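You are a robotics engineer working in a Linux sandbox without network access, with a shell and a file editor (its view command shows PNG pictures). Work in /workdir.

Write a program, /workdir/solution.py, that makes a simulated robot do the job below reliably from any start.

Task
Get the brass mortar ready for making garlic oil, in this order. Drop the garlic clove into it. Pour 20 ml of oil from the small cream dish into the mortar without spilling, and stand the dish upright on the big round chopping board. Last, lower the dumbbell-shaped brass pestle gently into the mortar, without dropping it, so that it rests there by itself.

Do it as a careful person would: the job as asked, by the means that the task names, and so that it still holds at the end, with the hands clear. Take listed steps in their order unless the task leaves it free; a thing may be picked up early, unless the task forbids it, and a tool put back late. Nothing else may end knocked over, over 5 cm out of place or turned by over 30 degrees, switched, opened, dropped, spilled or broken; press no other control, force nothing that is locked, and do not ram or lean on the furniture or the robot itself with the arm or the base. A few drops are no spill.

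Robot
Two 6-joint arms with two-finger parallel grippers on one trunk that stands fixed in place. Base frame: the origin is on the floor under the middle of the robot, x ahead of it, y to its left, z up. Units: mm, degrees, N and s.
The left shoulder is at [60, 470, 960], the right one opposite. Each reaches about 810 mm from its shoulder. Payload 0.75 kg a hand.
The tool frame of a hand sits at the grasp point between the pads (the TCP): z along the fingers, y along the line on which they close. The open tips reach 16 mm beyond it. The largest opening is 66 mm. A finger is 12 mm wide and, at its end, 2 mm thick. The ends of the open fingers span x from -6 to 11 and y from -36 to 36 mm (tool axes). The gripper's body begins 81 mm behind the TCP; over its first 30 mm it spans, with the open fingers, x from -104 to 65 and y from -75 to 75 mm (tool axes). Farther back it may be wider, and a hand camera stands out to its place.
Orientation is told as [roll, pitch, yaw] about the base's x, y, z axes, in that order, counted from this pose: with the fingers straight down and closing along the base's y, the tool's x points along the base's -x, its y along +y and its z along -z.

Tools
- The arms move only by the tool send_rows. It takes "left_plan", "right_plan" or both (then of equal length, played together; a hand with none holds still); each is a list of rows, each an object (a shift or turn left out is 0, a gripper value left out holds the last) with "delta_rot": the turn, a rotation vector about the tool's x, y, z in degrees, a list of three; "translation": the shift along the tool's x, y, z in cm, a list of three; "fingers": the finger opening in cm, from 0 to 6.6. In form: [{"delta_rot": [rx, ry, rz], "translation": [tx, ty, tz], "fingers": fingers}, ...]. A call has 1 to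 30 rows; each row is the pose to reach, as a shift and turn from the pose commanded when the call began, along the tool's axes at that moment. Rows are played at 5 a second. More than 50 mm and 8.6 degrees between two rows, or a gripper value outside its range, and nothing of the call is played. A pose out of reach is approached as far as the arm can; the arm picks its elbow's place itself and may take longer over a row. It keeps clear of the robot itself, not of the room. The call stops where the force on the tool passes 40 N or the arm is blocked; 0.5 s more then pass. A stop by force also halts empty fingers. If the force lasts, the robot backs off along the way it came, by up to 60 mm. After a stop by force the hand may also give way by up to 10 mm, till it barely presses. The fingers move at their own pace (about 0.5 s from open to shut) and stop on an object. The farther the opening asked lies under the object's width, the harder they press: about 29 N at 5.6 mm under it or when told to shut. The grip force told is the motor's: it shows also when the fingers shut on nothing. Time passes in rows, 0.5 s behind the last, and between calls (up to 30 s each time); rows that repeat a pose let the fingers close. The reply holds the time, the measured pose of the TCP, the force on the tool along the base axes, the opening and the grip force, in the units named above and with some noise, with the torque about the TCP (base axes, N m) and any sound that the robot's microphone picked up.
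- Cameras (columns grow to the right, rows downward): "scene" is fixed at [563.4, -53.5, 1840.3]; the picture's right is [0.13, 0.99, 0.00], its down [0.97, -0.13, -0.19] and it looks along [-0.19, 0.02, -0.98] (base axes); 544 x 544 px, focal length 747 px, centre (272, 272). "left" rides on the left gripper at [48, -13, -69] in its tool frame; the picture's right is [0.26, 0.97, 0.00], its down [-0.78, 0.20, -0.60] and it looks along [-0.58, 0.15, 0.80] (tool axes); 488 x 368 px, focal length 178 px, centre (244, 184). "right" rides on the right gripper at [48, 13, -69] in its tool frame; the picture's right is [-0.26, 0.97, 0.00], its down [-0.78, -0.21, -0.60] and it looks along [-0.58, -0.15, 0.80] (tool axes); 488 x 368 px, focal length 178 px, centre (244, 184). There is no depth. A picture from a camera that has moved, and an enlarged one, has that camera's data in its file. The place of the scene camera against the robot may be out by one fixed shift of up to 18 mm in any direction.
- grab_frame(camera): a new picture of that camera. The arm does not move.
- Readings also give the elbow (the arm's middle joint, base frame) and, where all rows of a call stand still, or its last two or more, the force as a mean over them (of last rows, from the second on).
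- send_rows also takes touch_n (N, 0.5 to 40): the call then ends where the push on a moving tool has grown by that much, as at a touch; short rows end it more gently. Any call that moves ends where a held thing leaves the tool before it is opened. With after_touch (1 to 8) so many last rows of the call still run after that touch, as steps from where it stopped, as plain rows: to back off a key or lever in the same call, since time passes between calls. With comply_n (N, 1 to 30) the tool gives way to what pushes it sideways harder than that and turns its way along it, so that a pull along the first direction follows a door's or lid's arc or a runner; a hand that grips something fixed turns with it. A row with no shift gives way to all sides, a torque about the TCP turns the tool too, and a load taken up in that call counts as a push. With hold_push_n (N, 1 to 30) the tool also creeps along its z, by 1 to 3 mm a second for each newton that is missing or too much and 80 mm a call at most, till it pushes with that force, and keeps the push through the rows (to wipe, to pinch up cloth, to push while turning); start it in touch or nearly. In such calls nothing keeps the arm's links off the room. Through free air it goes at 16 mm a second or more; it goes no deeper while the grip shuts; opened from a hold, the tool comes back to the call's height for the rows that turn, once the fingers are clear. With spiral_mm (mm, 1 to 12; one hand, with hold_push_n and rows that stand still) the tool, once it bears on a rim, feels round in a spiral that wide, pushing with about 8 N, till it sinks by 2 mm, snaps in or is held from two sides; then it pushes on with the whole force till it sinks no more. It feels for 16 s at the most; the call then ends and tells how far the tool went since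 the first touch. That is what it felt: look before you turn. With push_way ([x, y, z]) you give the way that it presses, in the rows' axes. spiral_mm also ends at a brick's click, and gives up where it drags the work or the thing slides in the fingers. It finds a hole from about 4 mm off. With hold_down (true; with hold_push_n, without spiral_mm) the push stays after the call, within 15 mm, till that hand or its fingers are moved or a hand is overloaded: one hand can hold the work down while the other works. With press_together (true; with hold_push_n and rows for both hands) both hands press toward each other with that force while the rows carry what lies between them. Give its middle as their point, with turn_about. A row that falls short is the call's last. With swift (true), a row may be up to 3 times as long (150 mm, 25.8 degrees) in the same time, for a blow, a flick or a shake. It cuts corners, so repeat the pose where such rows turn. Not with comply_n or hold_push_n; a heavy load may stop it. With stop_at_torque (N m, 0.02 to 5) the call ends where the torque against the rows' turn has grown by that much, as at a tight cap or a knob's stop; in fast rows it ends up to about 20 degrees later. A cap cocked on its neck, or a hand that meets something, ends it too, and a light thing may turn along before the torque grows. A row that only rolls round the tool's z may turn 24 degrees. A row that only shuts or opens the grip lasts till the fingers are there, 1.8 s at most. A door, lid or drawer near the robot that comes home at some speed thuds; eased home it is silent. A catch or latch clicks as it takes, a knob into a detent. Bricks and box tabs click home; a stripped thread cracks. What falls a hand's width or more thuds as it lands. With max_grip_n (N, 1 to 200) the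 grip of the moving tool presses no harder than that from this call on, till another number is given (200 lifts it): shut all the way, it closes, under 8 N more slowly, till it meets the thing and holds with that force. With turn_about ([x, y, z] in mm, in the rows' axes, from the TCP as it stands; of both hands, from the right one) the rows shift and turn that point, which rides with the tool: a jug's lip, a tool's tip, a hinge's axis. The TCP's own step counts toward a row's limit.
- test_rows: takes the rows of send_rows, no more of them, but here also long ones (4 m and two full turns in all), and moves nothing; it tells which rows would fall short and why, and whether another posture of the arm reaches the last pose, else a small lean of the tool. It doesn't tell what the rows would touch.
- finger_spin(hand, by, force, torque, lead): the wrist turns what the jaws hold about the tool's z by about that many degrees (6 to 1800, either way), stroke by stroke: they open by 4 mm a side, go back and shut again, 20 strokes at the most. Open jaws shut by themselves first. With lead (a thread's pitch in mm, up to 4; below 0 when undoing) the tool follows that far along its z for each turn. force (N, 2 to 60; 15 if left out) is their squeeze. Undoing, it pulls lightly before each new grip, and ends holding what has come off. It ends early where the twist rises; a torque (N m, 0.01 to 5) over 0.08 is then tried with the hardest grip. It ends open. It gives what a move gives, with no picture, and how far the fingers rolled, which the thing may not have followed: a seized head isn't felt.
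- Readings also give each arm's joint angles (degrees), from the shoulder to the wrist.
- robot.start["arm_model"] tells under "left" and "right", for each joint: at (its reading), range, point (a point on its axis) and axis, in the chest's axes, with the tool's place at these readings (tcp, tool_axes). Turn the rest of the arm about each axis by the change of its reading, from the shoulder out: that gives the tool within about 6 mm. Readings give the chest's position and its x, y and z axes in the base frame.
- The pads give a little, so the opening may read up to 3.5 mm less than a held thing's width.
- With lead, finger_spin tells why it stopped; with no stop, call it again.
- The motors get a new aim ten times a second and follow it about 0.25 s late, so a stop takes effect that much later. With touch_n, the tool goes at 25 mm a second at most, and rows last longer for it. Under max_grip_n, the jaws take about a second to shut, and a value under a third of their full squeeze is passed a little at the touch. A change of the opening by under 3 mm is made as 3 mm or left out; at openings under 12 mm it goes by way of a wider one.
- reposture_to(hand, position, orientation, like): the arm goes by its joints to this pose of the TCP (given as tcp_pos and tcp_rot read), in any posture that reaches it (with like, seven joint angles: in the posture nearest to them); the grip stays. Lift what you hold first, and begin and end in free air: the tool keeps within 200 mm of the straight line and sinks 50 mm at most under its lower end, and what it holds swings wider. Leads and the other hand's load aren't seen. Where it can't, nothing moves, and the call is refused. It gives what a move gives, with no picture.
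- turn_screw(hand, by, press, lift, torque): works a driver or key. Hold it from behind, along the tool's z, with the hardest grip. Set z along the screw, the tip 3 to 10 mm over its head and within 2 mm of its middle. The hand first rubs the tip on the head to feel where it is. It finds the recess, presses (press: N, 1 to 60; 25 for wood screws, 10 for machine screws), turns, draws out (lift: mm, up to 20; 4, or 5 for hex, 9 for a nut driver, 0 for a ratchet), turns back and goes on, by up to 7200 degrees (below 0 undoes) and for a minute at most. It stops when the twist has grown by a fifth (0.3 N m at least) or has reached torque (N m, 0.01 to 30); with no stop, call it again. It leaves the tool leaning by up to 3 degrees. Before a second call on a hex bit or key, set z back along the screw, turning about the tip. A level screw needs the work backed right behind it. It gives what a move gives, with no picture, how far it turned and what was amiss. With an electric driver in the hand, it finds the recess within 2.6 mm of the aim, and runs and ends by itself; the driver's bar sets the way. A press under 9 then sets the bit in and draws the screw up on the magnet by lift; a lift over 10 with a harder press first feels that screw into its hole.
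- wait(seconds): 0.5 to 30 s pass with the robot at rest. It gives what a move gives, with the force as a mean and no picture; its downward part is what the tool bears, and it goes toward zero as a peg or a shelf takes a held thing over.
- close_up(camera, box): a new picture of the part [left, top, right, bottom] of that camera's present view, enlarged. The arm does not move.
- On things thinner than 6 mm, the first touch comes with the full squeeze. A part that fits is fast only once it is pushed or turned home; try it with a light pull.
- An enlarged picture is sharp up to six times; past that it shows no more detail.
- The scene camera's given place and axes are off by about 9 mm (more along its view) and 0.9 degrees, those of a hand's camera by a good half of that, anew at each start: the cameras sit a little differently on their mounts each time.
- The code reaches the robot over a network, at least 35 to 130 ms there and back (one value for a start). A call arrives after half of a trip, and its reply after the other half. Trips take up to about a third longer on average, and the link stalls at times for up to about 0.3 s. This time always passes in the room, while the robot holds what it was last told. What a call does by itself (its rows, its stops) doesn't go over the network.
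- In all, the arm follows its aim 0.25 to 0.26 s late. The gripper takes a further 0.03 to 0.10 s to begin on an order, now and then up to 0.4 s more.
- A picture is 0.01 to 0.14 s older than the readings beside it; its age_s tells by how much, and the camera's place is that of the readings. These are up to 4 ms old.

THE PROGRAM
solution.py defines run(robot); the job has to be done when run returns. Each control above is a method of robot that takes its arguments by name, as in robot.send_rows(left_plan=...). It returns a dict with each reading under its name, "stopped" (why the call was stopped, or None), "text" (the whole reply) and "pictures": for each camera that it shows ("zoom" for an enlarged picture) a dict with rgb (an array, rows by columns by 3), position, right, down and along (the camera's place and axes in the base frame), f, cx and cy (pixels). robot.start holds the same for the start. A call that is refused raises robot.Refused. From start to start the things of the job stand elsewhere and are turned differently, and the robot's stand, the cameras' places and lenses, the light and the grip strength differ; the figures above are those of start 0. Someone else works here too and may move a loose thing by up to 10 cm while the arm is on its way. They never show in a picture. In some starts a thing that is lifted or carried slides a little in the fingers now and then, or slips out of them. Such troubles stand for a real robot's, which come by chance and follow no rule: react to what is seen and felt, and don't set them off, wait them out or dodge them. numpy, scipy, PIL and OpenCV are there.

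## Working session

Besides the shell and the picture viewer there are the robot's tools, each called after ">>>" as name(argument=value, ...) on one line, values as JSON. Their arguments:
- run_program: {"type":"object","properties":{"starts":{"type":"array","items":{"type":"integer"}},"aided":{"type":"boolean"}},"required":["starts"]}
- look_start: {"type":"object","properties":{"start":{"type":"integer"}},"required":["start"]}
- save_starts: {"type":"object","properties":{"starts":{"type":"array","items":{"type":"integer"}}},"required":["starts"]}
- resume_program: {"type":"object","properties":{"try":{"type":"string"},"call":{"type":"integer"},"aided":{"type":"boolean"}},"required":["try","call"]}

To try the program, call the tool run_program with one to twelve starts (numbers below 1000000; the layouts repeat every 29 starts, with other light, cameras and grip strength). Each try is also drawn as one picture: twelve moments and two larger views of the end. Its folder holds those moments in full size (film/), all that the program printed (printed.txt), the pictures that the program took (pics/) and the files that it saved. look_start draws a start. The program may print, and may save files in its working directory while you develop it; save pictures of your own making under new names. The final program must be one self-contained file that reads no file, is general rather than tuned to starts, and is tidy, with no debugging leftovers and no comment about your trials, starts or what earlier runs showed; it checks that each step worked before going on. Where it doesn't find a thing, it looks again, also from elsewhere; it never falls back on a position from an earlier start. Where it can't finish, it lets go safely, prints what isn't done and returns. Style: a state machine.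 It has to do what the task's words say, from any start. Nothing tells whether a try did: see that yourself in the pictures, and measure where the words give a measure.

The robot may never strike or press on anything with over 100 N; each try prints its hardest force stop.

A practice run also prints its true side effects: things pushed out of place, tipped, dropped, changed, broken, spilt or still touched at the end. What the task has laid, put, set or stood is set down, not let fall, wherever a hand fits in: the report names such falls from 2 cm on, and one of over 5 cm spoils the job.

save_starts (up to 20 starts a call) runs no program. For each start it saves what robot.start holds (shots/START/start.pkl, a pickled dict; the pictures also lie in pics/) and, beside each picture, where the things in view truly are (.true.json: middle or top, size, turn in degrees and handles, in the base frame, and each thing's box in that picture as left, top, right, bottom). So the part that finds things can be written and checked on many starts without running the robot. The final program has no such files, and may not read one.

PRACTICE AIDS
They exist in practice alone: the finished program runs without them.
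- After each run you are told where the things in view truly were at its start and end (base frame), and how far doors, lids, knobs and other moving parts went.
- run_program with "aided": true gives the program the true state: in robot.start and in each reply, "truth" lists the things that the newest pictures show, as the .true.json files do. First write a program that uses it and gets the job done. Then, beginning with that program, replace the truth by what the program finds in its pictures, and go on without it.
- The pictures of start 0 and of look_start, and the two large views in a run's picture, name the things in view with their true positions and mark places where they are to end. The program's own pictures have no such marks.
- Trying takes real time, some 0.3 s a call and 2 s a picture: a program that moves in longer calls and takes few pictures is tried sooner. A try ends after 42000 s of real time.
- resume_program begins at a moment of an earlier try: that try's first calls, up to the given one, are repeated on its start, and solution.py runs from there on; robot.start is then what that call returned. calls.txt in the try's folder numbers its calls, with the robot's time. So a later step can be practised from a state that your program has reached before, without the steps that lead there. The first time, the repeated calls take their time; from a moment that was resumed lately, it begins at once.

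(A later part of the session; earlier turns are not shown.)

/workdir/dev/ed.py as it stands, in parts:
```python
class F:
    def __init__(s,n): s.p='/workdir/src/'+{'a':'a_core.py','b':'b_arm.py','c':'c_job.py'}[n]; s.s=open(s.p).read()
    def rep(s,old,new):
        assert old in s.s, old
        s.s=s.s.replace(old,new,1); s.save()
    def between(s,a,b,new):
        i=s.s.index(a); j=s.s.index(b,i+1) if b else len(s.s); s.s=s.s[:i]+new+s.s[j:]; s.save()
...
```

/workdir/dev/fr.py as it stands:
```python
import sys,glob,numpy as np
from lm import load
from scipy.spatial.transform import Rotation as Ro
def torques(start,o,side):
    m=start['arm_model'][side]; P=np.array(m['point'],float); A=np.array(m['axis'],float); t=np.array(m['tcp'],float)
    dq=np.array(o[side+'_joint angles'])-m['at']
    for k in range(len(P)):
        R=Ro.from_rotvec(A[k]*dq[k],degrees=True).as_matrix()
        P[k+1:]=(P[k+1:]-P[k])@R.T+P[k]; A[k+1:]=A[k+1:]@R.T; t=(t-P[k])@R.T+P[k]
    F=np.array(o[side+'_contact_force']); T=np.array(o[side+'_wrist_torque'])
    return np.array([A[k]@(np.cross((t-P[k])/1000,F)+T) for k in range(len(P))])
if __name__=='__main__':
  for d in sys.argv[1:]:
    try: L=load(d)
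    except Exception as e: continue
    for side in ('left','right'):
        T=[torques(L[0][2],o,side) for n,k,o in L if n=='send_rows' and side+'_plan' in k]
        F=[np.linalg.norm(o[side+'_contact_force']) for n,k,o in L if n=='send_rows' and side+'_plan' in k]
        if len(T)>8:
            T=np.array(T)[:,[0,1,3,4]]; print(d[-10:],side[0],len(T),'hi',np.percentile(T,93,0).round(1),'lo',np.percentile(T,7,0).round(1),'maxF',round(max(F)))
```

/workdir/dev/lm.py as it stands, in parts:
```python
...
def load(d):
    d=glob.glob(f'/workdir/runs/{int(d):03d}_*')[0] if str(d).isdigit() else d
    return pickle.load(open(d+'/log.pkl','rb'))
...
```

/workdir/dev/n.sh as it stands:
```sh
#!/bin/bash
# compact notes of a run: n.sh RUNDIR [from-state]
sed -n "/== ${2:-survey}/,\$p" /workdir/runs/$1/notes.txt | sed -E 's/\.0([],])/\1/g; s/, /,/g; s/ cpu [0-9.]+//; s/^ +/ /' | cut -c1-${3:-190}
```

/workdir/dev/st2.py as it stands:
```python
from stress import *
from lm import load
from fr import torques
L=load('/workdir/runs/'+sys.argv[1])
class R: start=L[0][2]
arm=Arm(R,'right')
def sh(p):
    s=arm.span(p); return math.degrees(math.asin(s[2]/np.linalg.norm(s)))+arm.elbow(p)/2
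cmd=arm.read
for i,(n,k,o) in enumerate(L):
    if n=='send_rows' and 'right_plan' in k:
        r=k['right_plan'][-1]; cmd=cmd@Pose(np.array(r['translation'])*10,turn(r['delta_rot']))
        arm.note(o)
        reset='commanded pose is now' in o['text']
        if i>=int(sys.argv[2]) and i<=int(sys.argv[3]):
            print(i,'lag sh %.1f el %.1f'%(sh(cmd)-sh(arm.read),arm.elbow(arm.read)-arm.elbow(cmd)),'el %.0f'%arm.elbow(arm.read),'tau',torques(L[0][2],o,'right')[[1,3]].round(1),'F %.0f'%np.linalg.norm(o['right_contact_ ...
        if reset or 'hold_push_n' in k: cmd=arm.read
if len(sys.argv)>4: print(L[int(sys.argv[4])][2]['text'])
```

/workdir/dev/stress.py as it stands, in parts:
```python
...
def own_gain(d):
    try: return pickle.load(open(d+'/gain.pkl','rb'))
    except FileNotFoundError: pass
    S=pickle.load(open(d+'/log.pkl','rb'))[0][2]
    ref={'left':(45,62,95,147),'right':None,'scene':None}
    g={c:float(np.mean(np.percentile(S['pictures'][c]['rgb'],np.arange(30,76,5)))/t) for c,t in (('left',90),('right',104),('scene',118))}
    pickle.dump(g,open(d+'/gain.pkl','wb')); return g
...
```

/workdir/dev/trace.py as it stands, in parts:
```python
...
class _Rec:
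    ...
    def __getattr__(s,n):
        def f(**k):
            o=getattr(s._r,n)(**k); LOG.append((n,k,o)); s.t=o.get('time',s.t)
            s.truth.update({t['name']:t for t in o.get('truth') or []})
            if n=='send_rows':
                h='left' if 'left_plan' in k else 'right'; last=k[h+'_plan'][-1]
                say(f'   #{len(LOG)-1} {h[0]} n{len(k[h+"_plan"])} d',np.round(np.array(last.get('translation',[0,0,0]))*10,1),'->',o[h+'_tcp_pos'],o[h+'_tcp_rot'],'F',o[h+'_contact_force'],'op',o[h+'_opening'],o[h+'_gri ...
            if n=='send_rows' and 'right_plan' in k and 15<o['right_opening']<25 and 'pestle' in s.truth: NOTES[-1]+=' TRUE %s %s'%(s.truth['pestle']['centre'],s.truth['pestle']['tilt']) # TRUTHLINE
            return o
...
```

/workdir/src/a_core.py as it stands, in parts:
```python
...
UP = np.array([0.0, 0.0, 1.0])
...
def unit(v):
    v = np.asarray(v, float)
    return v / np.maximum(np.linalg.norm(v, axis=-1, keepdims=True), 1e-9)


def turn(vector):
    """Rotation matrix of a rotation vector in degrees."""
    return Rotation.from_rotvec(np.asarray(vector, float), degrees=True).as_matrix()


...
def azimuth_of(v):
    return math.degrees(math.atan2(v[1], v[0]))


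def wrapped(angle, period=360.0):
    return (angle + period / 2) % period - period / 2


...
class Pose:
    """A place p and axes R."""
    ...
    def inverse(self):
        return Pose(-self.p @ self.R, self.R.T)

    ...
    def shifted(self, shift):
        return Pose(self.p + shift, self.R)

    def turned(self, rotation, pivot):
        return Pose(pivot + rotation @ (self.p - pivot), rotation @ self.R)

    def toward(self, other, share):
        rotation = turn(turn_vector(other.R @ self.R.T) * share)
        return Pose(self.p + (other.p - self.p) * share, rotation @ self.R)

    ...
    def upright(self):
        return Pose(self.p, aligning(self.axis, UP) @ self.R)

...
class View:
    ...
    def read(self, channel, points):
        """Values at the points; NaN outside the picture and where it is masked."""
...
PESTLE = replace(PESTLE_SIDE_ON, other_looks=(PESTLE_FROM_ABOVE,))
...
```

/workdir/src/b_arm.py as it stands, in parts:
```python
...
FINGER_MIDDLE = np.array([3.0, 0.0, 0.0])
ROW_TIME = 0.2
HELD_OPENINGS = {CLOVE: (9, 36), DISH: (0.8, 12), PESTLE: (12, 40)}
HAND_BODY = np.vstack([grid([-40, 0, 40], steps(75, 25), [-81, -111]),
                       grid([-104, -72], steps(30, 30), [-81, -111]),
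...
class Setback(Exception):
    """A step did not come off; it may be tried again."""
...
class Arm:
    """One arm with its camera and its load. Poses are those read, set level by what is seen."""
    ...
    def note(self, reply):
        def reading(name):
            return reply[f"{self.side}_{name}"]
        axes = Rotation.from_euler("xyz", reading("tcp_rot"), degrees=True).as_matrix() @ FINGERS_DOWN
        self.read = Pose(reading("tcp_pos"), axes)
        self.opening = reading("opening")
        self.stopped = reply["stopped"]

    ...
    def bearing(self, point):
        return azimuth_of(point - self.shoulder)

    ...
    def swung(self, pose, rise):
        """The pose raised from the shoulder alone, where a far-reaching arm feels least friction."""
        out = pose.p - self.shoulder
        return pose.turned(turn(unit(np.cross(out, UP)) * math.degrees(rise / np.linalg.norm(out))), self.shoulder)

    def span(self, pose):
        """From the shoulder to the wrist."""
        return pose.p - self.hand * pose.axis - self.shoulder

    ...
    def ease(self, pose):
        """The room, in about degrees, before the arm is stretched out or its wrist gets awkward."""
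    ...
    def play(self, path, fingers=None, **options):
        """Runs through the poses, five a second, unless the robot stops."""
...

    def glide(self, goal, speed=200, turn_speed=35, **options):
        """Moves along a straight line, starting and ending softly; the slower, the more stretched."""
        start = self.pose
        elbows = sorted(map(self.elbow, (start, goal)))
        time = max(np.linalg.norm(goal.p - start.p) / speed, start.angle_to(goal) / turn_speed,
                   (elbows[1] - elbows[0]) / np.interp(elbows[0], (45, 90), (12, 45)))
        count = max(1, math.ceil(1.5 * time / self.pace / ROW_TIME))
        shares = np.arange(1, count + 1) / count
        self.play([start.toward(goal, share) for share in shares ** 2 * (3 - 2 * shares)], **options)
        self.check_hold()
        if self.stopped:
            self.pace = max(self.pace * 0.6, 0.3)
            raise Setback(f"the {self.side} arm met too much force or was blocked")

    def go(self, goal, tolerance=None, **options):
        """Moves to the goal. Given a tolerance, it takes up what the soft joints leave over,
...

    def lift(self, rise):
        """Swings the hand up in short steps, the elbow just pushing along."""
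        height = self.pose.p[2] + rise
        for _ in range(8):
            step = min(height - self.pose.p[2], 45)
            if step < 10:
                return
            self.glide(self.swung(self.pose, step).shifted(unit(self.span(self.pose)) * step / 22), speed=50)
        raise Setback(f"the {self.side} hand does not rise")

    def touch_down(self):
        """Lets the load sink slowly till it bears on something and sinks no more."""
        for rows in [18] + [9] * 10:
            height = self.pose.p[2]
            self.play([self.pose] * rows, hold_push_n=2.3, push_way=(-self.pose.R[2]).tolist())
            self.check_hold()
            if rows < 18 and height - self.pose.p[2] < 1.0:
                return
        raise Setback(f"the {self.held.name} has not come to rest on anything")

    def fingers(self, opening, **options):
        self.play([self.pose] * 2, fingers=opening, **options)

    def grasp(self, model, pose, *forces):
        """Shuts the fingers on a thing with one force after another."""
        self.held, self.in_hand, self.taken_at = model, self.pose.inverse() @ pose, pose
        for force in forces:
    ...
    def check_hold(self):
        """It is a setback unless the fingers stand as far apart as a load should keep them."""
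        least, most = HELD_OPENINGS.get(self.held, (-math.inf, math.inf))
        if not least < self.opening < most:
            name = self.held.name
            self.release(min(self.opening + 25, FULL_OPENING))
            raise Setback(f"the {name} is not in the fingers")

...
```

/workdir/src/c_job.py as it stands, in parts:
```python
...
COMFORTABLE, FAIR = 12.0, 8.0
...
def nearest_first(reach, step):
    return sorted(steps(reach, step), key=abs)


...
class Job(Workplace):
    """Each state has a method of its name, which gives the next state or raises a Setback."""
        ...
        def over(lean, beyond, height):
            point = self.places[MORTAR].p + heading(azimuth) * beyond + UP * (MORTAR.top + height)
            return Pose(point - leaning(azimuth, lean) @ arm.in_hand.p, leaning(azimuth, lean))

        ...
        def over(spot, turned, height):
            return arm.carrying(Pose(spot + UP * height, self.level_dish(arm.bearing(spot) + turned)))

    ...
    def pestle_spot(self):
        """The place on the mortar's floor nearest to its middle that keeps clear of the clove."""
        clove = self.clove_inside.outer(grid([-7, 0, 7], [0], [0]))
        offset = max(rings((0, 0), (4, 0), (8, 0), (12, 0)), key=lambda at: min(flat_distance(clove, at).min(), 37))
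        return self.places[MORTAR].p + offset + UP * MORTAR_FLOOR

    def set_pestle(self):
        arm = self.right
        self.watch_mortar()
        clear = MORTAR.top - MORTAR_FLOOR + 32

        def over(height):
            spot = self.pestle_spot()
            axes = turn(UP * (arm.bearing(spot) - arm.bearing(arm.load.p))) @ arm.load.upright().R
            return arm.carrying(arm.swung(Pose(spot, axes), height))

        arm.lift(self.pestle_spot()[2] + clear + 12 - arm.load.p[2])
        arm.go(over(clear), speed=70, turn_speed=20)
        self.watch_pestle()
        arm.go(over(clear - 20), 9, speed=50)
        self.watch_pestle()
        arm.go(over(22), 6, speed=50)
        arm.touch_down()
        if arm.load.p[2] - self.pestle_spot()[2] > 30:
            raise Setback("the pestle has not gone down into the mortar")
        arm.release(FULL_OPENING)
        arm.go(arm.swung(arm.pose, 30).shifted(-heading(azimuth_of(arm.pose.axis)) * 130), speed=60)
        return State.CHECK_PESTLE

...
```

```bash
cd /workdir; ./dev/n.sh 018_start6 set_pestle 220 | grep -v '?' | head -40; cd dev; python3 st2.py 018_start6 150 200
```

```text
== set_pestle
 #167 r n15 d [-106.5,14.8,-76] -> [653.6,-95.9,963.3] [9.6,-59.4,43.5] F [-10.9,-5,-1.4] op 21.6 21.8 q [25,45,58,53,32,-58] stopped in row 9 (right hand): the force on the tool passed its limit at 40 N (the readings ar
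!! the right arm met too much force or was blocked
== set_pestle
 #170 r n24 d [-106.2,15.4,-76.1] -> [650.8,-97.5,963.7] [9.7,-59.4,43.4] F [-10.1,-4.7,-0.8] op 21.6 21.1 q [25,44,60,54,32,-59] stopped in row 11 (right hand): the force on the tool passed its limit at 40 N (the readin
!! the right arm met too much force or was blocked
== set_pestle
 #173 r n30 d [-89.3,13.1,-64] -> [647.3,-98.3,964] [9.4,-59.6,44.1] F [0.6,-0.9,-0.3] op 21.6 21.2 q [25,43,61,55,32,-61] stopped in row 18 (right hand): the force on the tool passed its limit at 40 N (the readings are 
!! the right arm met too much force or was blocked
== set_pestle
 #176 r n30 d [-74.3,10.7,-52.9] -> [641,-101.1,1019.6] [8.5,-64,44.5] F [15.5,7.5,-10.3] op 21.6 21.2 q [25,38,63,57,31,-62]  t 242.7 TRUE [643,-106,991] 6
 #177 r n17 d [-33.2,3.8,-20.1] -> [637.7,-104.1,1058.7] [6.6,-67.3,46.2] F [18.9,9.4,-6.3] op 21.6 21.0 q [25,34,63,58,31,-62]  t 246.8 TRUE [641,-108,1032] 9
 #178 r n18 d [-32,2,-15.2] -> [635.9,-105.7,1090.5] [2.9,-69.7,49.6] F [5.2,2.5,-11.3] op 21.6 20.9 q [25,32,62,57,31,-62]  t 251.1 TRUE [640,-109,1064] 12
 #179 r n30 d [-2.4,80.6,23.9] -> [586.3,-39.6,1094] [3.3,-69.1,55.8] F [-2.5,-2,-12.5] op 21.6 21.2 q [32,32,61,54,32,-59]  t 257.7 TRUE [590,-41,1068] 11
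 #180 r n29 d [-5.5,73.6,30.8] -> [533.9,21.3,1116.6] [3.1,-70,62.9] F [-19.4,-16.4,-8.3] op 21.6 21.3 q [39,32,57,51,34,-55]  t 264.2 TRUE [537,23,1092] 12
 #184 r n29 d [44.4,-4.8,35.5] -> [545.3,37.3,1064.7] [9,-63.1,58.1] F [-12.5,-10.2,-4.4] op 21.6 21.2 q [39,41,48,43,39,-45]  t 271.6 TRUE [544,38,1039] 5
 #188 r n27 d [45.2,-5.8,25.6] -> [548.4,41.3,1013.5] [9.7,-58.8,58.1] F [-6.3,-3.5,-1] op 21.6 21.4 q [39,45,48,42,40,-46]  t 278.6 TRUE [546,41,987] 1
 #189 r n18 d [0,0,0] -> [546.5,41.2,993.6] [9.8,-59.4,57.9] F [6.7,4.1,4.7] op 21.6 21.1 q [39,45,53,47,36,-51]  t 282.8 TRUE [545,40,967] 1
 #190 r n9 d [0,0,0] -> [546.5,41.4,993.6] [9.8,-59.5,57.9] F [3.7,1.8,4.6] op 21.6 21.3 q [39,45,53,47,36,-51]  t 285.3 TRUE [545,40,967] 1
pestle foot [1.52,5.29,2.93] spot [-12,0,16] clove [20.82,23.42,24.49] tilt 2.74
 #191 r n2 d [0,0,0] -> [546.4,41.5,993.4] [9.8,-59.5,57.9] F [-2.4,-2.4,1.3] op 65.7 0.1 q [39,45,53,47,36,-52]  t 286.5
 #192 r n30 d [17.9,1.7,-57.1] -> [521.1,-8.9,985] [11.6,-58.8,56.5] F [19.7,14,-3.3] op 65.7 0.2 q [37,34,74,60,33,-68]  t 293.2
 #193 r n30 d [22.6,2.5,-69.5] -> [492.9,-74,1005.2] [10.5,-60.3,57.2] F [15.3,11.8,-4] op 65.7 0.2 q [32,21,92,71,34,-82]  t 299.8
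 #194 r n5 d [0.7,0.1,-2.2] -> [491.9,-76.1,1005.4] [10.5,-60.3,57.2] F [16.1,12.1,-3.3] op 65.7 0.1 q [32,20,93,72,34,-82]  t 301.5
== check_pestle
 #200 r n30 d [41.6,57.2,-253] -> [345.4,-280.5,1097.9] [7,-23.6,33.6] F [1.1,0.8,-9.6] op 65.7 0.1 q [28,-18,105,10,70,-8]  t 309.2
 #201 r n15 d [60.6,-23.4,-65.1] -> [296,-350.6,1131.4] [2.4,-11.8,26.4] F [3.2,1.9,-6.3] op 65.7 0.2 q [25,-24,101,3,92,-2]  t 312.8
 #202 l n11 d [40.7,62.8,-278.3] -> [287.1,350.9,1142] [0,-19.4,-27] F [-0.8,-1.3,-9.4] op 65.7 0.1 q [28,-30,104,0,86,1]  t 315.8
152 lag sh 0.1 el 0.3 el 79 tau [-1.   3.3] F 17 [2.5 0.1 4.3]  {}
156 lag sh 0.0 el 0.6 el 62 tau [-0.8  3.4] F 20 [1.6 1.5 5.1]  {}
158 lag sh 0.1 el 0.6 el 47 tau [-1.4  3.2] F 25 [1.  1.4 5.5]  {}
160 lag sh 0.3 el 0.2 el 46 tau [-0.   3.7] F 22 [ 2.1 -1.6  6.4]  {}
161 lag sh 0.6 el -0.4 el 46 tau [-1.2  2.2] F 18 [ 2.  -2.2  5.9]  {}
163 lag sh 0.6 el -0.3 el 46 tau [-1.8 -0.9] F 3 [ 1.  -1.6  6. ]  {'max_grip_n': 7}
164 lag sh 0.6 el -0.4 el 46 tau [-1.5 -0.7] F 3 [ 0.8 -1.5  6.2]  {'max_grip_n': 200}
167 lag sh 10.8 el 0.4 el 47 tau [0.7 2.4] F 12 [ -8.4  -7.7 136.7] RESET {}
170 lag sh 10.0 el 1.2 el 48 tau [0.4 2.1] F 11 [ -8.2  -5.3 130.5] RESET {}
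173 lag sh 8.8 el 0.5 el 50 tau [0.2 0.1] F 1 [ -5.8  -5.  109.8] RESET {}
176 lag sh 2.6 el 0.6 el 52 tau [8.  2.2] F 20 [-1.4 -2.1 35.8]  {}
177 lag sh 2.5 el 0.8 el 52 tau [6.5 0.7] F 22 [-3.4 -2.  35.1]  {}
178 lag sh 2.5 el 1.2 el 51 tau [8.3 4.7] F 13 [-4.8 -2.3 38.6]  {}
179 lag sh 1.8 el 1.1 el 50 tau [8. 6.] F 13 [-4.5 -0.4 29.6]  {}
180 lag sh -0.5 el 1.0 el 46 tau [1.8 5.7] F 27 [0.4 2.9 3. ]  {}
184 lag sh -0.6 el 1.1 el 37 tau [1.5 3.4] F 17 [-0.1  2.6  1.1]  {}
188 lag sh -0.1 el 0.1 el 37 tau [0.3 1.3] F 7 [-0.3  0.5  0.2]  {}
189 lag sh -0.3 el 4.7 el 41 tau [-2.8 -2.9] F 9 [ 1.6  0.6 20.1]  {'hold_push_n': 2.3, 'push_way': [0.896818502738909, 0.016308123258606942, 0.4420979735996577]}
190 lag sh -0.0 el 0.1 el 42 tau [-2.8 -2.4] F 6 [ 0.  -0.2  0. ]  {'hold_push_n': 2.3, 'push_way': [0.9014645532488162, 0.016860761571238694, 0.43252442006798836]}
191 lag sh 0.0 el 0.0 el 42 tau [-1.1 -0.2] F 4 [ 0.1 -0.1  0.2]  {'max_grip_n': 200}
192 lag sh 1.9 el 0.1 el 63 tau [ 2.9 -3.1] F 24 [ 1.5 -2.9 21.8]  {}
193 lag sh 1.7 el -0.3 el 81 tau [ 3.1 -2.5] F 20 [-0.3 -3.  15.9]  {}
194 lag sh 1.7 el -0.2 el 82 tau [ 2.8 -3. ] F 20 [-0.3 -3.  16.1]  {}
200 lag sh 0.4 el 1.1 el 94 tau [3.2 3.1] F 10 [ 1.9 -0.8  8.9]  {}
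```

```bash
cd /workdir/dev; cat > lf1.py <<'E'
from stress import *
from lm import load
from fr import torques
import glob,os
for d in sorted(glob.glob('/workdir/runs/0[12]*')):
    if not os.path.exists(d+'/log.pkl') or int(os.path.basename(d)[:3])<16: continue
    try: L=load(d)
    except Exception as e: continue
    class R: start=L[0][2]
    arm=Arm(R,'right'); prev=None; out=[]; got=False
    for i,(n,k,o) in enumerate(L):
        if n=='send_rows' and 'right_plan' in k:
            arm.note(o); q=o['right_joint angles']
            if 15<o['right_opening']<25 and o['right_gripper_force']>15:
                if prev is None:
                    s=arm.span(arm.read); t=arm.read.p-arm.shoulder
                    head='%s wr %.0f tcp %.0f q2 %.0f'%(os.path.basename(d),np.hypot(*s[:2]),np.hypot(*t[:2]),q[1])
                else:
                    out.append('%+.1f/%.0f%s'%(prev-q[1],torques(L[0][2],o,'right')[1],'!' if o['stopped'] else ''))
                prev=q[1]
                if len(out)>=6: break
    if out: print(head,' '.join(out))
E
python3 lf1.py
```

```text
016_start1 wr 520 tcp 676 q2 37 +4.3/9 +3.2/7 -5.0/4 -4.1/1 -2.1/-2 -0.3/-7
016_start2 wr 499 tcp 653 q2 33 +7.5/9 +3.0/9 +1.7/2 -0.9/0 -1.2/-2 -4.4/0
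016_start4 wr 464 tcp 610 q2 25 +5.1/8 +3.5/6 -0.2/3 -6.6/-2 +0.0/-1 -3.7/-3
016_start5 wr 535 tcp 679 q2 41 +4.7/8 +3.4/6 +0.6/3 -1.3/-1 -1.2/0 -3.0/-1
016_start7 wr 526 tcp 674 q2 39 +6.8/7 +1.1/8 +4.3/3 -0.7/-1 -1.9/3 -2.8/-1
017_start1008 wr 502 tcp 654 q2 33 +7.6/8 +1.9/8 +2.4/3 -2.1/3 -1.1/4 -3.5/-2
017_start2009 wr 466 tcp 612 q2 26 +8.5/8 +3.6/7 +1.8/0 -2.2/-2 -4.5/-1 -0.7/-2
017_start3010 wr 520 tcp 676 q2 37 +3.9/9 +3.6/8 +1.2/2 -2.7/-0 -0.7/-1 -2.2/-1
017_start4011 wr 515 tcp 673 q2 36 +5.8/9 +3.8/5 +1.8/4 +0.0/1 -0.2/-1 -4.8/-1
017_start5012 wr 416 tcp 547 q2 17 +8.3/8 +3.4/7 +0.4/2 -4.2/1 -4.2/-1 +0.0/-1
017_start6 wr 555 tcp 707 q2 47 -0.3/-1! +0.1/2! +0.4/-0! +1.6/-2! +7.7/3 +2.5/5
017_start7014 wr 399 tcp 540 q2 14 +8.3/7 +2.7/6 +1.2/1 -2.3/-1 -0.7/-1 -4.5/-1
018_start1008 wr 508 tcp 654 q2 34 +8.5/9 +3.3/8 +2.0/6 -0.7/-0 -1.5/-1 -4.5/2
018_start19 wr 524 tcp 675 q2 38 +8.3/7 +2.9/9 +0.8/5 -4.1/4 -0.5/2 -2.9/-1
018_start6 wr 549 tcp 705 q2 46 +0.8/1! +0.7/0! +0.8/0! +5.6/8 +3.3/7 +2.0/8
018_start6013 wr 516 tcp 672 q2 37 +8.0/9 +3.7/8 +1.8/6 -0.4/2 -1.9/2 -4.4/2
021_start11615 wr 507 tcp 655 q2 34 +0.1/7 +3.8/8 +3.9/8 +3.6/7 +1.9/5 -1.5/-0
021_start14516 wr 465 tcp 605 q2 26 +0.9/8 +4.0/8 +4.2/7 +3.7/7 +1.6/4 -1.2/-2
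021_start17417 wr 529 tcp 678 q2 40 +0.0/7 +3.6/6 +3.4/8 +3.6/6 +0.1/3 -5.1/3
021_start20318 wr 530 tcp 677 q2 42 +0.4/8 +3.8/8 +3.2/8 +3.3/7 +1.2/4 -3.8/1
021_start23220 wr 527 tcp 677 q2 39 +0.0/10 +3.7/6 +3.3/7 +3.8/7 +1.7/3 -5.2/4
021_start26121 wr 515 tcp 672 q2 37 +2.6/7 +3.4/9 +4.0/8 +1.5/9 +1.3/4 -0.1/-1
021_start29026 wr 530 tcp 680 q2 40 +0.3/8 +3.7/8 +3.5/7 +3.6/7 +2.0/4 -2.4/3
021_start2911 wr 523 tcp 676 q2 38 +0.1/9 +3.5/9 +3.9/7 +3.3/7 +1.3/6 +0.0/-1
021_start31927 wr 517 tcp 670 q2 37 +0.2/8 +3.6/9 +3.8/8 +3.7/9 +2.0/5 -0.3/1
021_start34828 wr 529 tcp 678 q2 41 +0.0/8 +3.5/9 +3.5/8 +3.2/7 +2.3/6 +0.0/1
021_start5812 wr 489 tcp 609 q2 30 +0.9/7 +4.2/5 +4.1/6 +3.0/6 +0.6/3 -3.2/-1
021_start8714 wr 527 tcp 676 q2 39 +0.4/5 +3.3/8 +3.7/9 +3.6/7 -0.5/3 -3.3/0
022_start1 wr 528 tcp 677 q2 39 +0.0/7 +0.2/1! +0.8/6 +3.6/10 +3.6/9 +3.1/9
022_start2 wr 509 tcp 655 q2 34 +0.1/6 +3.6/8 +4.1/8 +3.6/9 +1.4/6 -0.5/-2
022_start3 wr 524 tcp 676 q2 39 -0.1/2 +0.0/5 +0.1/6 +0.4/5
022_start5 wr 532 tcp 678 q2 42 +1.5/-0 +2.3/7 +3.5/8 +3.5/9 -0.4/2 -2.6/1
023_start17417 wr 524 tcp 671 q2 38 +2.1/8 +3.4/6 +3.5/8 +1.8/9 -1.7/5 -3.9/0
023_start3 wr 528 tcp 679 q2 40 +0.0/2 +0.0/5 +0.0/6 +0.0/7 +1.1/7 -1.1/-1
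023_start35 wr 546 tcp 706 q2 45 -0.1/9 +0.0/16 +0.2/1! -0.1/9 +0.0/16 +0.2/1!
023_start6 wr 549 tcp 703 q2 46 -0.1/9 +0.2/-0! -0.1/10 +0.2/-0! -0.1/9 +0.2/0!
```

```bash
cd /workdir; ls shots/6 shots/6/* | head; python3 - <<'E'
import json,glob
for f in glob.glob('/workdir/shots/6/**/*scene*.true.json',recursive=True):
    for t in json.load(open(f)) if isinstance(json.load(open(f)),list) else json.load(open(f)).get('things',[]): print(t)
E
sed -n 1,110p src/a_core.py; cat dev/ed.py; cat build.sh
```

```text
shots/6/start.pkl

shots/6:
pics
start.pkl

shots/6/pics:
000_left.json
000_left.png
000_left.true.json
{'name': 'garlic clove', 'centre': [483.0, 165.0, 874.0], 'size': [32.0, 19.0, 17.0], 'yaw': -88.0, 'tilt': 17, 'foot_top_z': [863.0, 885.0], 'box': [268, 376, 282, 399]}
{'name': 'brass mortar', 'centre': [545.0, 45.0, 905.0], 'size': [124.0, 118.0, 77.0], 'yaw': -90.0, 'tilt': 0, 'foot_top_z': [866.0, 943.0], 'box': [151, 253, 250, 350]}
{'name': 'oil dish', 'centre': [534.0, -119.0, 867.0], 'size': [94.0, 94.0, 34.0], 'yaw': 103.0, 'tilt': 0, 'foot_top_z': [850.0, 884.0], 'box': [151, 171, 218, 233]}
{'name': 'chopping board', 'centre': [585.0, 135.0, 858.0], 'size': [356.0, 356.0, 16.0], 'yaw': -90.0, 'tilt': 0, 'foot_top_z': [850.0, 867.0], 'box': [57, 262, 329, 532]}
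{'name': 'pestle', 'centre': [655.0, -100.0, 934.0], 'size': [41.0, 41.0, 168.0], 'yaw': -90.0, 'tilt': 0, 'foot_top_z': [850.0, 1018.0], 'box': [67, 185, 121, 255]}
{'name': 'dish rag', 'centre': [479.0, -296.0, 868.0], 'corners': [[519.0, -229.0, 854.0], [410.0, -204.0, 844.0], [414.0, -348.0, 826.0], [520.0, -361.0, 864.0]], 'top_z': 900.0, 'own_corners': [[519.0, -229.0, 854.0], [484.0, -316.0, 853.0], [414.0, -348.0, 826.0], [410.0, -204.0, 844.0]], 'lies_open': 0.32, 'box': [152, 36, 256, 154]}
{'name': 'chilli squeeze bottle', 'centre': [505.0, -398.0, 955.0], 'size': [54.0, 54.0, 211.0], 'yaw': -90.0, 'tilt': 0, 'foot_top_z': [850.0, 1061.0], 'box': [133, 0, 180, 60]}
"""Gets a mortar ready for garlic oil: clove in, 20 ml of oil in, dish on the board, pestle in.

Things are found by fitting their known outlines to the pictures. The hands' readings are some
degrees off, so every grasp and every set-down is aimed by the camera of the hand that does it.
The oil is measured from the line where it meets the dish's wall. Units: mm, degrees, N, ml.
"""
import itertools
import math
from collections import Counter
from contextlib import suppress
from dataclasses import dataclass, replace
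from enum import Enum
from functools import partial

import cv2
import numpy as np
from scipy.ndimage import gaussian_filter1d
from scipy.spatial.transform import Rotation

UP = np.array([0.0, 0.0, 1.0])
FINGERS_DOWN = np.diag([-1.0, 1.0, -1.0])


# ---------------------------------------------------------------------------------- geometry

def unit(v):
    v = np.asarray(v, float)
    return v / np.maximum(np.linalg.norm(v, axis=-1, keepdims=True), 1e-9)


def turn(vector):
    """Rotation matrix of a rotation vector in degrees."""
    return Rotation.from_rotvec(np.asarray(vector, float), degrees=True).as_matrix()


def turn_vector(matrix):
    return Rotation.from_matrix(matrix).as_rotvec(degrees=True)


def angle_between(a, b):
    return math.degrees(math.acos(np.clip(unit(a) @ unit(b), -1, 1)))


def aligning(a, b):
    """Smallest rotation that takes direction a to direction b."""
    return turn(unit(np.cross(a, b)) * angle_between(a, b))


def heading(azimuth):
    a = np.radians(azimuth)
    return np.stack([np.cos(a), np.sin(a), np.zeros_like(a)], -1)


def azimuth_of(v):
    return math.degrees(math.atan2(v[1], v[0]))


def wrapped(angle, period=360.0):
    return (angle + period / 2) % period - period / 2


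def flat_distance(a, b):
    return np.linalg.norm((np.asarray(a) - b)[..., :2], axis=-1)


def leaning(azimuth, lean, roll=0.0):
    """Tool axes with the fingers leaning from straight down toward an azimuth."""
    return turn(UP * azimuth) @ turn([0, -lean, 0]) @ FINGERS_DOWN @ turn([0, 0, roll])


def grid(xs, ys, zs):
    return np.array(list(itertools.product(xs, ys, zs)), float)


def steps(reach, step):
    count = int(reach // step)
    return np.arange(-count, count + 1) * float(step)


class Pose:
    """A place p and axes R."""

    def __init__(self, p=(0, 0, 0), R=None):
        self.p = np.array(p, float)
        self.R = np.eye(3) if R is None else np.array(R, float)

    def __matmul__(self, other):
        return Pose(self.outer(other.p), self.R @ other.R)

    def inverse(self):
        return Pose(-self.p @ self.R, self.R.T)

    def outer(self, points):
        return np.asarray(points, float) @ self.R.T + self.p

    def inner(self, points):
        return (np.asarray(points, float) - self.p) @ self.R

    def shifted(self, shift):
        return Pose(self.p + shift, self.R)

    def turned(self, rotation, pivot):
        return Pose(pivot + rotation @ (self.p - pivot), rotation @ self.R)

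    def toward(self, other, share):
        rotation = turn(turn_vector(other.R @ self.R.T) * share)
        return Pose(self.p + (other.p - self.p) * share, rotation @ self.R)

    def angle_to(self, other):
        return np.linalg.norm(turn_vector(other.R @ self.R.T))
class F:
    def __init__(s,n): s.p='/workdir/src/'+{'a':'a_core.py','b':'b_arm.py','c':'c_job.py'}[n]; s.s=open(s.p).read()
    def rep(s,old,new):
        assert old in s.s, old
        s.s=s.s.replace(old,new,1); s.save()
    def between(s,a,b,new):
        i=s.s.index(a); j=s.s.index(b,i+1) if b else len(s.s); s.s=s.s[:i]+new+s.s[j:]; s.save()
    def save(s): open(s.p,'w').write(s.s)
#!/bin/bash
# usage: build.sh [extra dev files]   (no argument: final program)
cd /workdir
cat src/*.py "$@" > solution.py
python3 -c "import ast;ast.parse(open('solution.py').read())"
```

```bash
cd /workdir/dev; cp -r ../src src_v5; python3 - <<'E'
from ed import F
b=F('b')
b.between("    def lift(self, rise):","    def touch_down(self):",'''    def lift(self, rise):
        """Swings the hand up in short steps, the elbow just pushing along."""
        height, lag = self.pose.p[2] + rise, 0.0
        for _ in range(10):
            before = self.pose
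            step = min(height - before.p[2], 35)
            if step < 10:
                return
            self.glide(self.swung(before, step).shifted(unit(self.span(before)) * step / 22), speed=50)
            lag += before.p[2] + step - self.pose.p[2]
            if lag > STALLED:
                self.draw_in()
                lag = 0.0
        raise Setback(f"the {self.side} hand does not rise")

    def draw_in(self):
        """Spares a stalled shoulder: the elbow raises the load a little and the wrist folds it inward."""
        self.glide(self.pose.shifted(unit(self.span(self.pose)) * 6), speed=6)
        start = self.pose
        aside = wrapped(azimuth_of(start.axis) - azimuth_of(self.span(start)))
        folded = [start.turned(turn(UP * angle), self.shoulder + self.span(start))
                  for angle in np.linspace(0, math.copysign(80, aside) - aside, 25)]
        self.follow([pose.turned(turn(UP * (self.bearing(start.p) - self.bearing(pose.p))), self.shoulder)
                     for pose in folded])

''')
b.rep('''        self.play([start.toward(goal, share) for share in shares ** 2 * (3 - 2 * shares)], **options)
        self.check_hold()
        if self.stopped:
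            self.pace = max(self.pace * 0.6, 0.3)
            raise Setback(f"the {self.side} arm met too much force or was blocked")
''','''        self.follow([start.toward(goal, share) for share in shares ** 2 * (3 - 2 * shares)], **options)
''')
b.rep('''    def glide(self, goal,''','''    def follow(self, path, **options):
        """The same, but a stop or the loss of the load is a setback."""
        self.play(path, **options)
        self.check_hold()
        if self.stopped:
            self.pace = max(self.pace * 0.6, 0.3)
            raise Setback(f"the {self.side} arm met too much force or was blocked")

    def glide(self, goal,''')
b.rep("ROW_TIME = 0.2\n","ROW_TIME = 0.2\nSTALLED = 58.0\n")
c=F('c')
c.rep('''        def over(height):
            spot = self.pestle_spot()
            axes = turn(UP * (arm.bearing(spot) - arm.bearing(arm.load.p))) @ arm.load.upright().R
''','''        def over(height, turned=0):
            spot = self.pestle_spot()
            axes = turn(UP * (arm.bearing(spot) - arm.bearing(arm.load.p) + turned)) @ arm.load.upright().R
''')
c.rep('''        arm.go(over(clear), speed=70, turn_speed=20)
''','''        poses = [over(clear, turned) for turned in nearest_first(90, 5)]
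        arm.go(max(poses, key=lambda pose: min(COMFORTABLE, arm.ease(pose))), speed=70, turn_speed=20)
''')
E
cat > rs.py <<'E'


# ---- resume harness: start holding the pestle
def _resume_run(robot):
    job=Job.__new__(Job)
    import pickle
    L=pickle.load(open(RESUME_LOG,'rb'))
    class R0: start=L[0][2]; Refused=robot.Refused
    Job.__init__(job,R0)
    for a in (job.left,job.right): a.robot=robot; a.camera.robot=robot; a.note(robot.start)
    job.scene.robot=robot
    arm=job.right
    arm.held=PESTLE; arm.in_hand=arm.pose.inverse()@Pose(arm.pose.p-UP*112); 
    arm.lift(130)
E
ls *.py; grep -n "resume" *.py | head
```

```text
bd1.py
cases.py
cl1.py
cl10.py
cl11.py
cl12.py
cl2.py
cl3.py
cl4.py
cl5.py
cl6.py
cl7.py
cl8.py
cl9.py
creep.py
e1.py
e2.py
e40.py
e41.py
e42.py
e43.py
ed.py
exp1.py
exp2.py
exp3.py
fing.py
fing2.py
fing3.py
fing4.py
fit0.py
fit1.py
fr.py
hd1.py
hd2.py
hd3.py
hd4.py
hd5.py
hd6.py
hd7.py
hp.py
hp2.py
inject.py
lf1.py
lib0.py
lm.py
looks.py
mont.py
oil0.py
oil1.py
oil2.py
oil3.py
ov.py
ov2.py
ovo.py
prof.py
pt1.py
pw.py
pz.py
pz2.py
reg.py
rs.py
shapes.py
spill.py
st1.py
st2.py
stress.py
t_pestle.py
t_scene.py
table.py
tr.py
trace.py
rs.py:3:# ---- resume harness: start holding the pestle
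rs.py:4:def _resume_run(robot):
```

```bash
cd /workdir; rm dev/rs.py; ./dev/n.sh 023_start3 survey 200 | sed -n '/== pour/,/== set_dish/p' | grep -E 'OIL|oil|==|#[0-9]+ r' | cut -c1-170; for d in runs/021_* runs/022_* runs/023_*; do echo $d $(grep OIL $d/notes.txt | awk '{printf "%s/%s ", $2, $7}'); done
```

```text
== pour
 #107 r n11 d [79.7,-28.7,-40.8] -> [504,-201.5,1026.1] [30.2,11.8,-78.8] F [-0.2,-0.1,-9.8] op 4.6 32.9 q [31,11,88,0,49,114]  t 136.9
 #108 r n23 d [114.6,42,51.1] -> [539.8,-74.4,1049.9] [31.6,12.6,-68.2] F [-20.7,-17.2,-11.5] op 4.6 33.3 q [39,33,50,1,63,111]  t 142.1
 #112 r n5 d [-4.7,-8.7,21.6] -> [543.3,-69.4,1030.1] [31,12.3,-67.7] F [-8.3,-7.5,-2] op 4.6 32.3 q [39,35,51,2,62,110]  t 144.3
 ~ #115 oil 54.0 dish tilt 0.5 oil tilt 0.89 off 0.53
 ~ #117 oil 54.09 dish tilt 0.77 oil tilt 0.73 off 0.24
 ~ #119 oil 54.09 dish tilt 0.65 oil tilt 0.68 off 0.25
OIL 54.06 poured before 0.0 bias 0.0
 #120 r n8 d [-7.8,-13.3,20.6] -> [545.3,-73.2,1006.7] [33.3,1.2,-67.7] F [3.1,2.6,5.6] op 4.6 33.2 q [42,35,54,-12,59,114]  t 152.6
 #122 r n12 d [3.2,-8.4,7.3] -> [541.3,-71.4,996] [35.5,-7.1,-68.3] F [0.7,-1,3.1] op 4.6 33.2 q [46,36,56,-22,59,118]  t 155.7
 #123 r n7 d [0.7,0.1,-0.3] -> [538.7,-72.7,991.2] [34.9,-9.8,-68.3] F [-16.7,-17.8,-5.8] op 4.6 32.6 q [46,36,56,-25,60,119]  t 157.7
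 #125 r n8 d [-3.9,9.8,-8.5] -> [541.9,-71,985.8] [31.5,1,-68.3] F [-5.4,-4.5,-7.7] op 4.6 33.3 q [43,36,55,-12,59,115]  t 162.4
 #126 r n8 d [-2.2,21.5,-34.7] -> [544.5,-73.3,1020.7] [29.1,12.8,-68.4] F [-3.5,-2.4,-10.3] op 4.6 32.8 q [38,36,50,3,63,110]  t 164.6
 ~ #129 oil 47.54 dish tilt 1.33 oil tilt 1.72 off 0.4
 ~ #131 oil 47.82 dish tilt 1.45 oil tilt 1.58 off 0.23
 ~ #133 oil 47.56 dish tilt 1.31 oil tilt 1.58 off 0.27
OIL 47.64 poured before 0.0 bias 0.0
 #134 r n10 d [-2.2,-10.6,16.8] -> [543.6,-71.7,1006.7] [34.6,-2.2,-68] F [19.3,18.5,3.9] op 4.6 33.1 q [44,35,55,-16,59,116]  t 173.1
 #136 r n11 d [3.3,-6.9,4.7] -> [540.1,-71.4,1014.9] [37.2,-10,-68.3] F [-10.5,-11.7,-4.5] op 4.6 33.4 q [47,35,55,-26,61,118]  t 176.1
 #137 r n8 d [4.8,-9.4,12.3] -> [537.8,-69.1,1004.6] [36.8,-12.7,-68.2] F [-4.2,-5.6,0.4] op 4.6 32.9 q [48,36,55,-28,62,119]  t 178.3
 #139 r n8 d [-5.2,3.4,-0.9] -> [540.4,-71,997.3] [32,-1.5,-68] F [-14.9,-13.4,-7.6] op 4.6 33.0 q [44,36,53,-14,61,115]  t 183.0
 #140 r n10 d [-4.5,17.6,-26.5] -> [543.5,-73.6,1009.7] [27.6,12.9,-68.4] F [6.8,5.3,-6.1] op 4.6 32.3 q [38,36,51,4,63,109]  t 185.6
 #141 r n3 d [4.2,8,-17.3] -> [543.3,-74.3,1027.5] [29,13.3,-68.6] F [4.4,3.3,-6.5] op 4.6 33.3 q [38,35,50,3,64,110]  t 186.7
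 ~ #144 oil 39.31 dish tilt 0.99 oil tilt 2.1 off 1.2
 ~ #146 oil 39.27 dish tilt 1.74 oil tilt 2.06 off 0.32
 ~ #148 oil 39.4 dish tilt 2.08 oil tilt 2.13 off 0.14
OIL 39.33 poured before 6.1 bias 2.96
 #149 r n12 d [-4.1,-12.6,23] -> [544.8,-73.7,1015.1] [36,-4.2,-68.1] F [17.7,16.8,4.9] op 4.6 33.2 q [44,35,55,-19,59,116]  t 195.6
 #151 r n13 d [6.2,-12.2,15.6] -> [541.1,-69.6,1011.6] [39.6,-13.6,-69.1] F [-13.6,-15.2,-4] op 4.6 33.6 q [48,36,56,-32,60,121]  t 198.9
 #152 r n7 d [4,-9.5,13.2] -> [541.4,-69.3,997.2] [39.2,-15.7,-69.3] F [-5,-8.8,-0.2] op 4.6 33.0 q [49,37,57,-34,60,123]  t 200.9
 #153 r n2 d [0.5,-0.8,2.1] -> [541.9,-69.1,992.1] [38.5,-16.7,-69.2] F [-16.2,-20.2,-4.9] op 4.4 33.5 q [49,38,56,-34,60,122]  t 202.0
 #155 r n8 d [-6.2,7.1,-7.7] -> [543.8,-70.6,976] [33.2,-5.5,-68.2] F [-0.8,0.5,-9.1] op 4.4 33.2 q [45,38,56,-20,58,118]  t 206.9
 #156 r n11 d [-6.9,26.6,-40.5] -> [544.7,-74,1023.2] [31.1,11.5,-69.2] F [0,0.8,-8.5] op 4.4 33.2 q [39,34,53,0,60,112]  t 209.7
 ~ #159 oil 29.48 dish tilt 0.97 oil tilt 0.4 off 0.71
 ~ #161 oil 29.73 dish tilt 0.99 oil tilt 0.67 off 0.4
 ~ #163 oil 29.85 dish tilt 1.24 oil tilt 0.98 off 0.46
OIL 29.69 poured before 14.0 bias 3.96
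== set_dish
runs/021_start11615
runs/021_start14516
runs/021_start17417
runs/021_start20318
runs/021_start23220
runs/021_start26121
runs/021_start29026
runs/021_start2911
runs/021_start31927
runs/021_start34828
runs/021_start5812
runs/021_start8714
runs/022_start1 56.15/0.0 48.49/0.0 38.14/2.33 37.09/2.37 34.02/2.63
runs/022_start2 46.54/0.0 30.05/0.0 26.41/-0.72
runs/022_start3 54.03/0.0 49.6/0.0 38.52/3.46 33.52/3.53
runs/022_start5 53.06/0.0 45.6/0.0 34.06/2.84 32.64/1.86
runs/022_start6
runs/023_start17417 53.62/0.0 46.52/0.0 34.63/2.56 33.9/2.03
runs/023_start3 54.06/0.0 47.64/0.0 39.33/2.96 29.69/3.96
runs/023_start35 53.64/0.0 44.55/0.0 36.81/2.42 34.55/2.43 33.05/2.6
runs/023_start6 54.0/0.0 47.1/0.0 38.42/2.84 32.6/3.54
```

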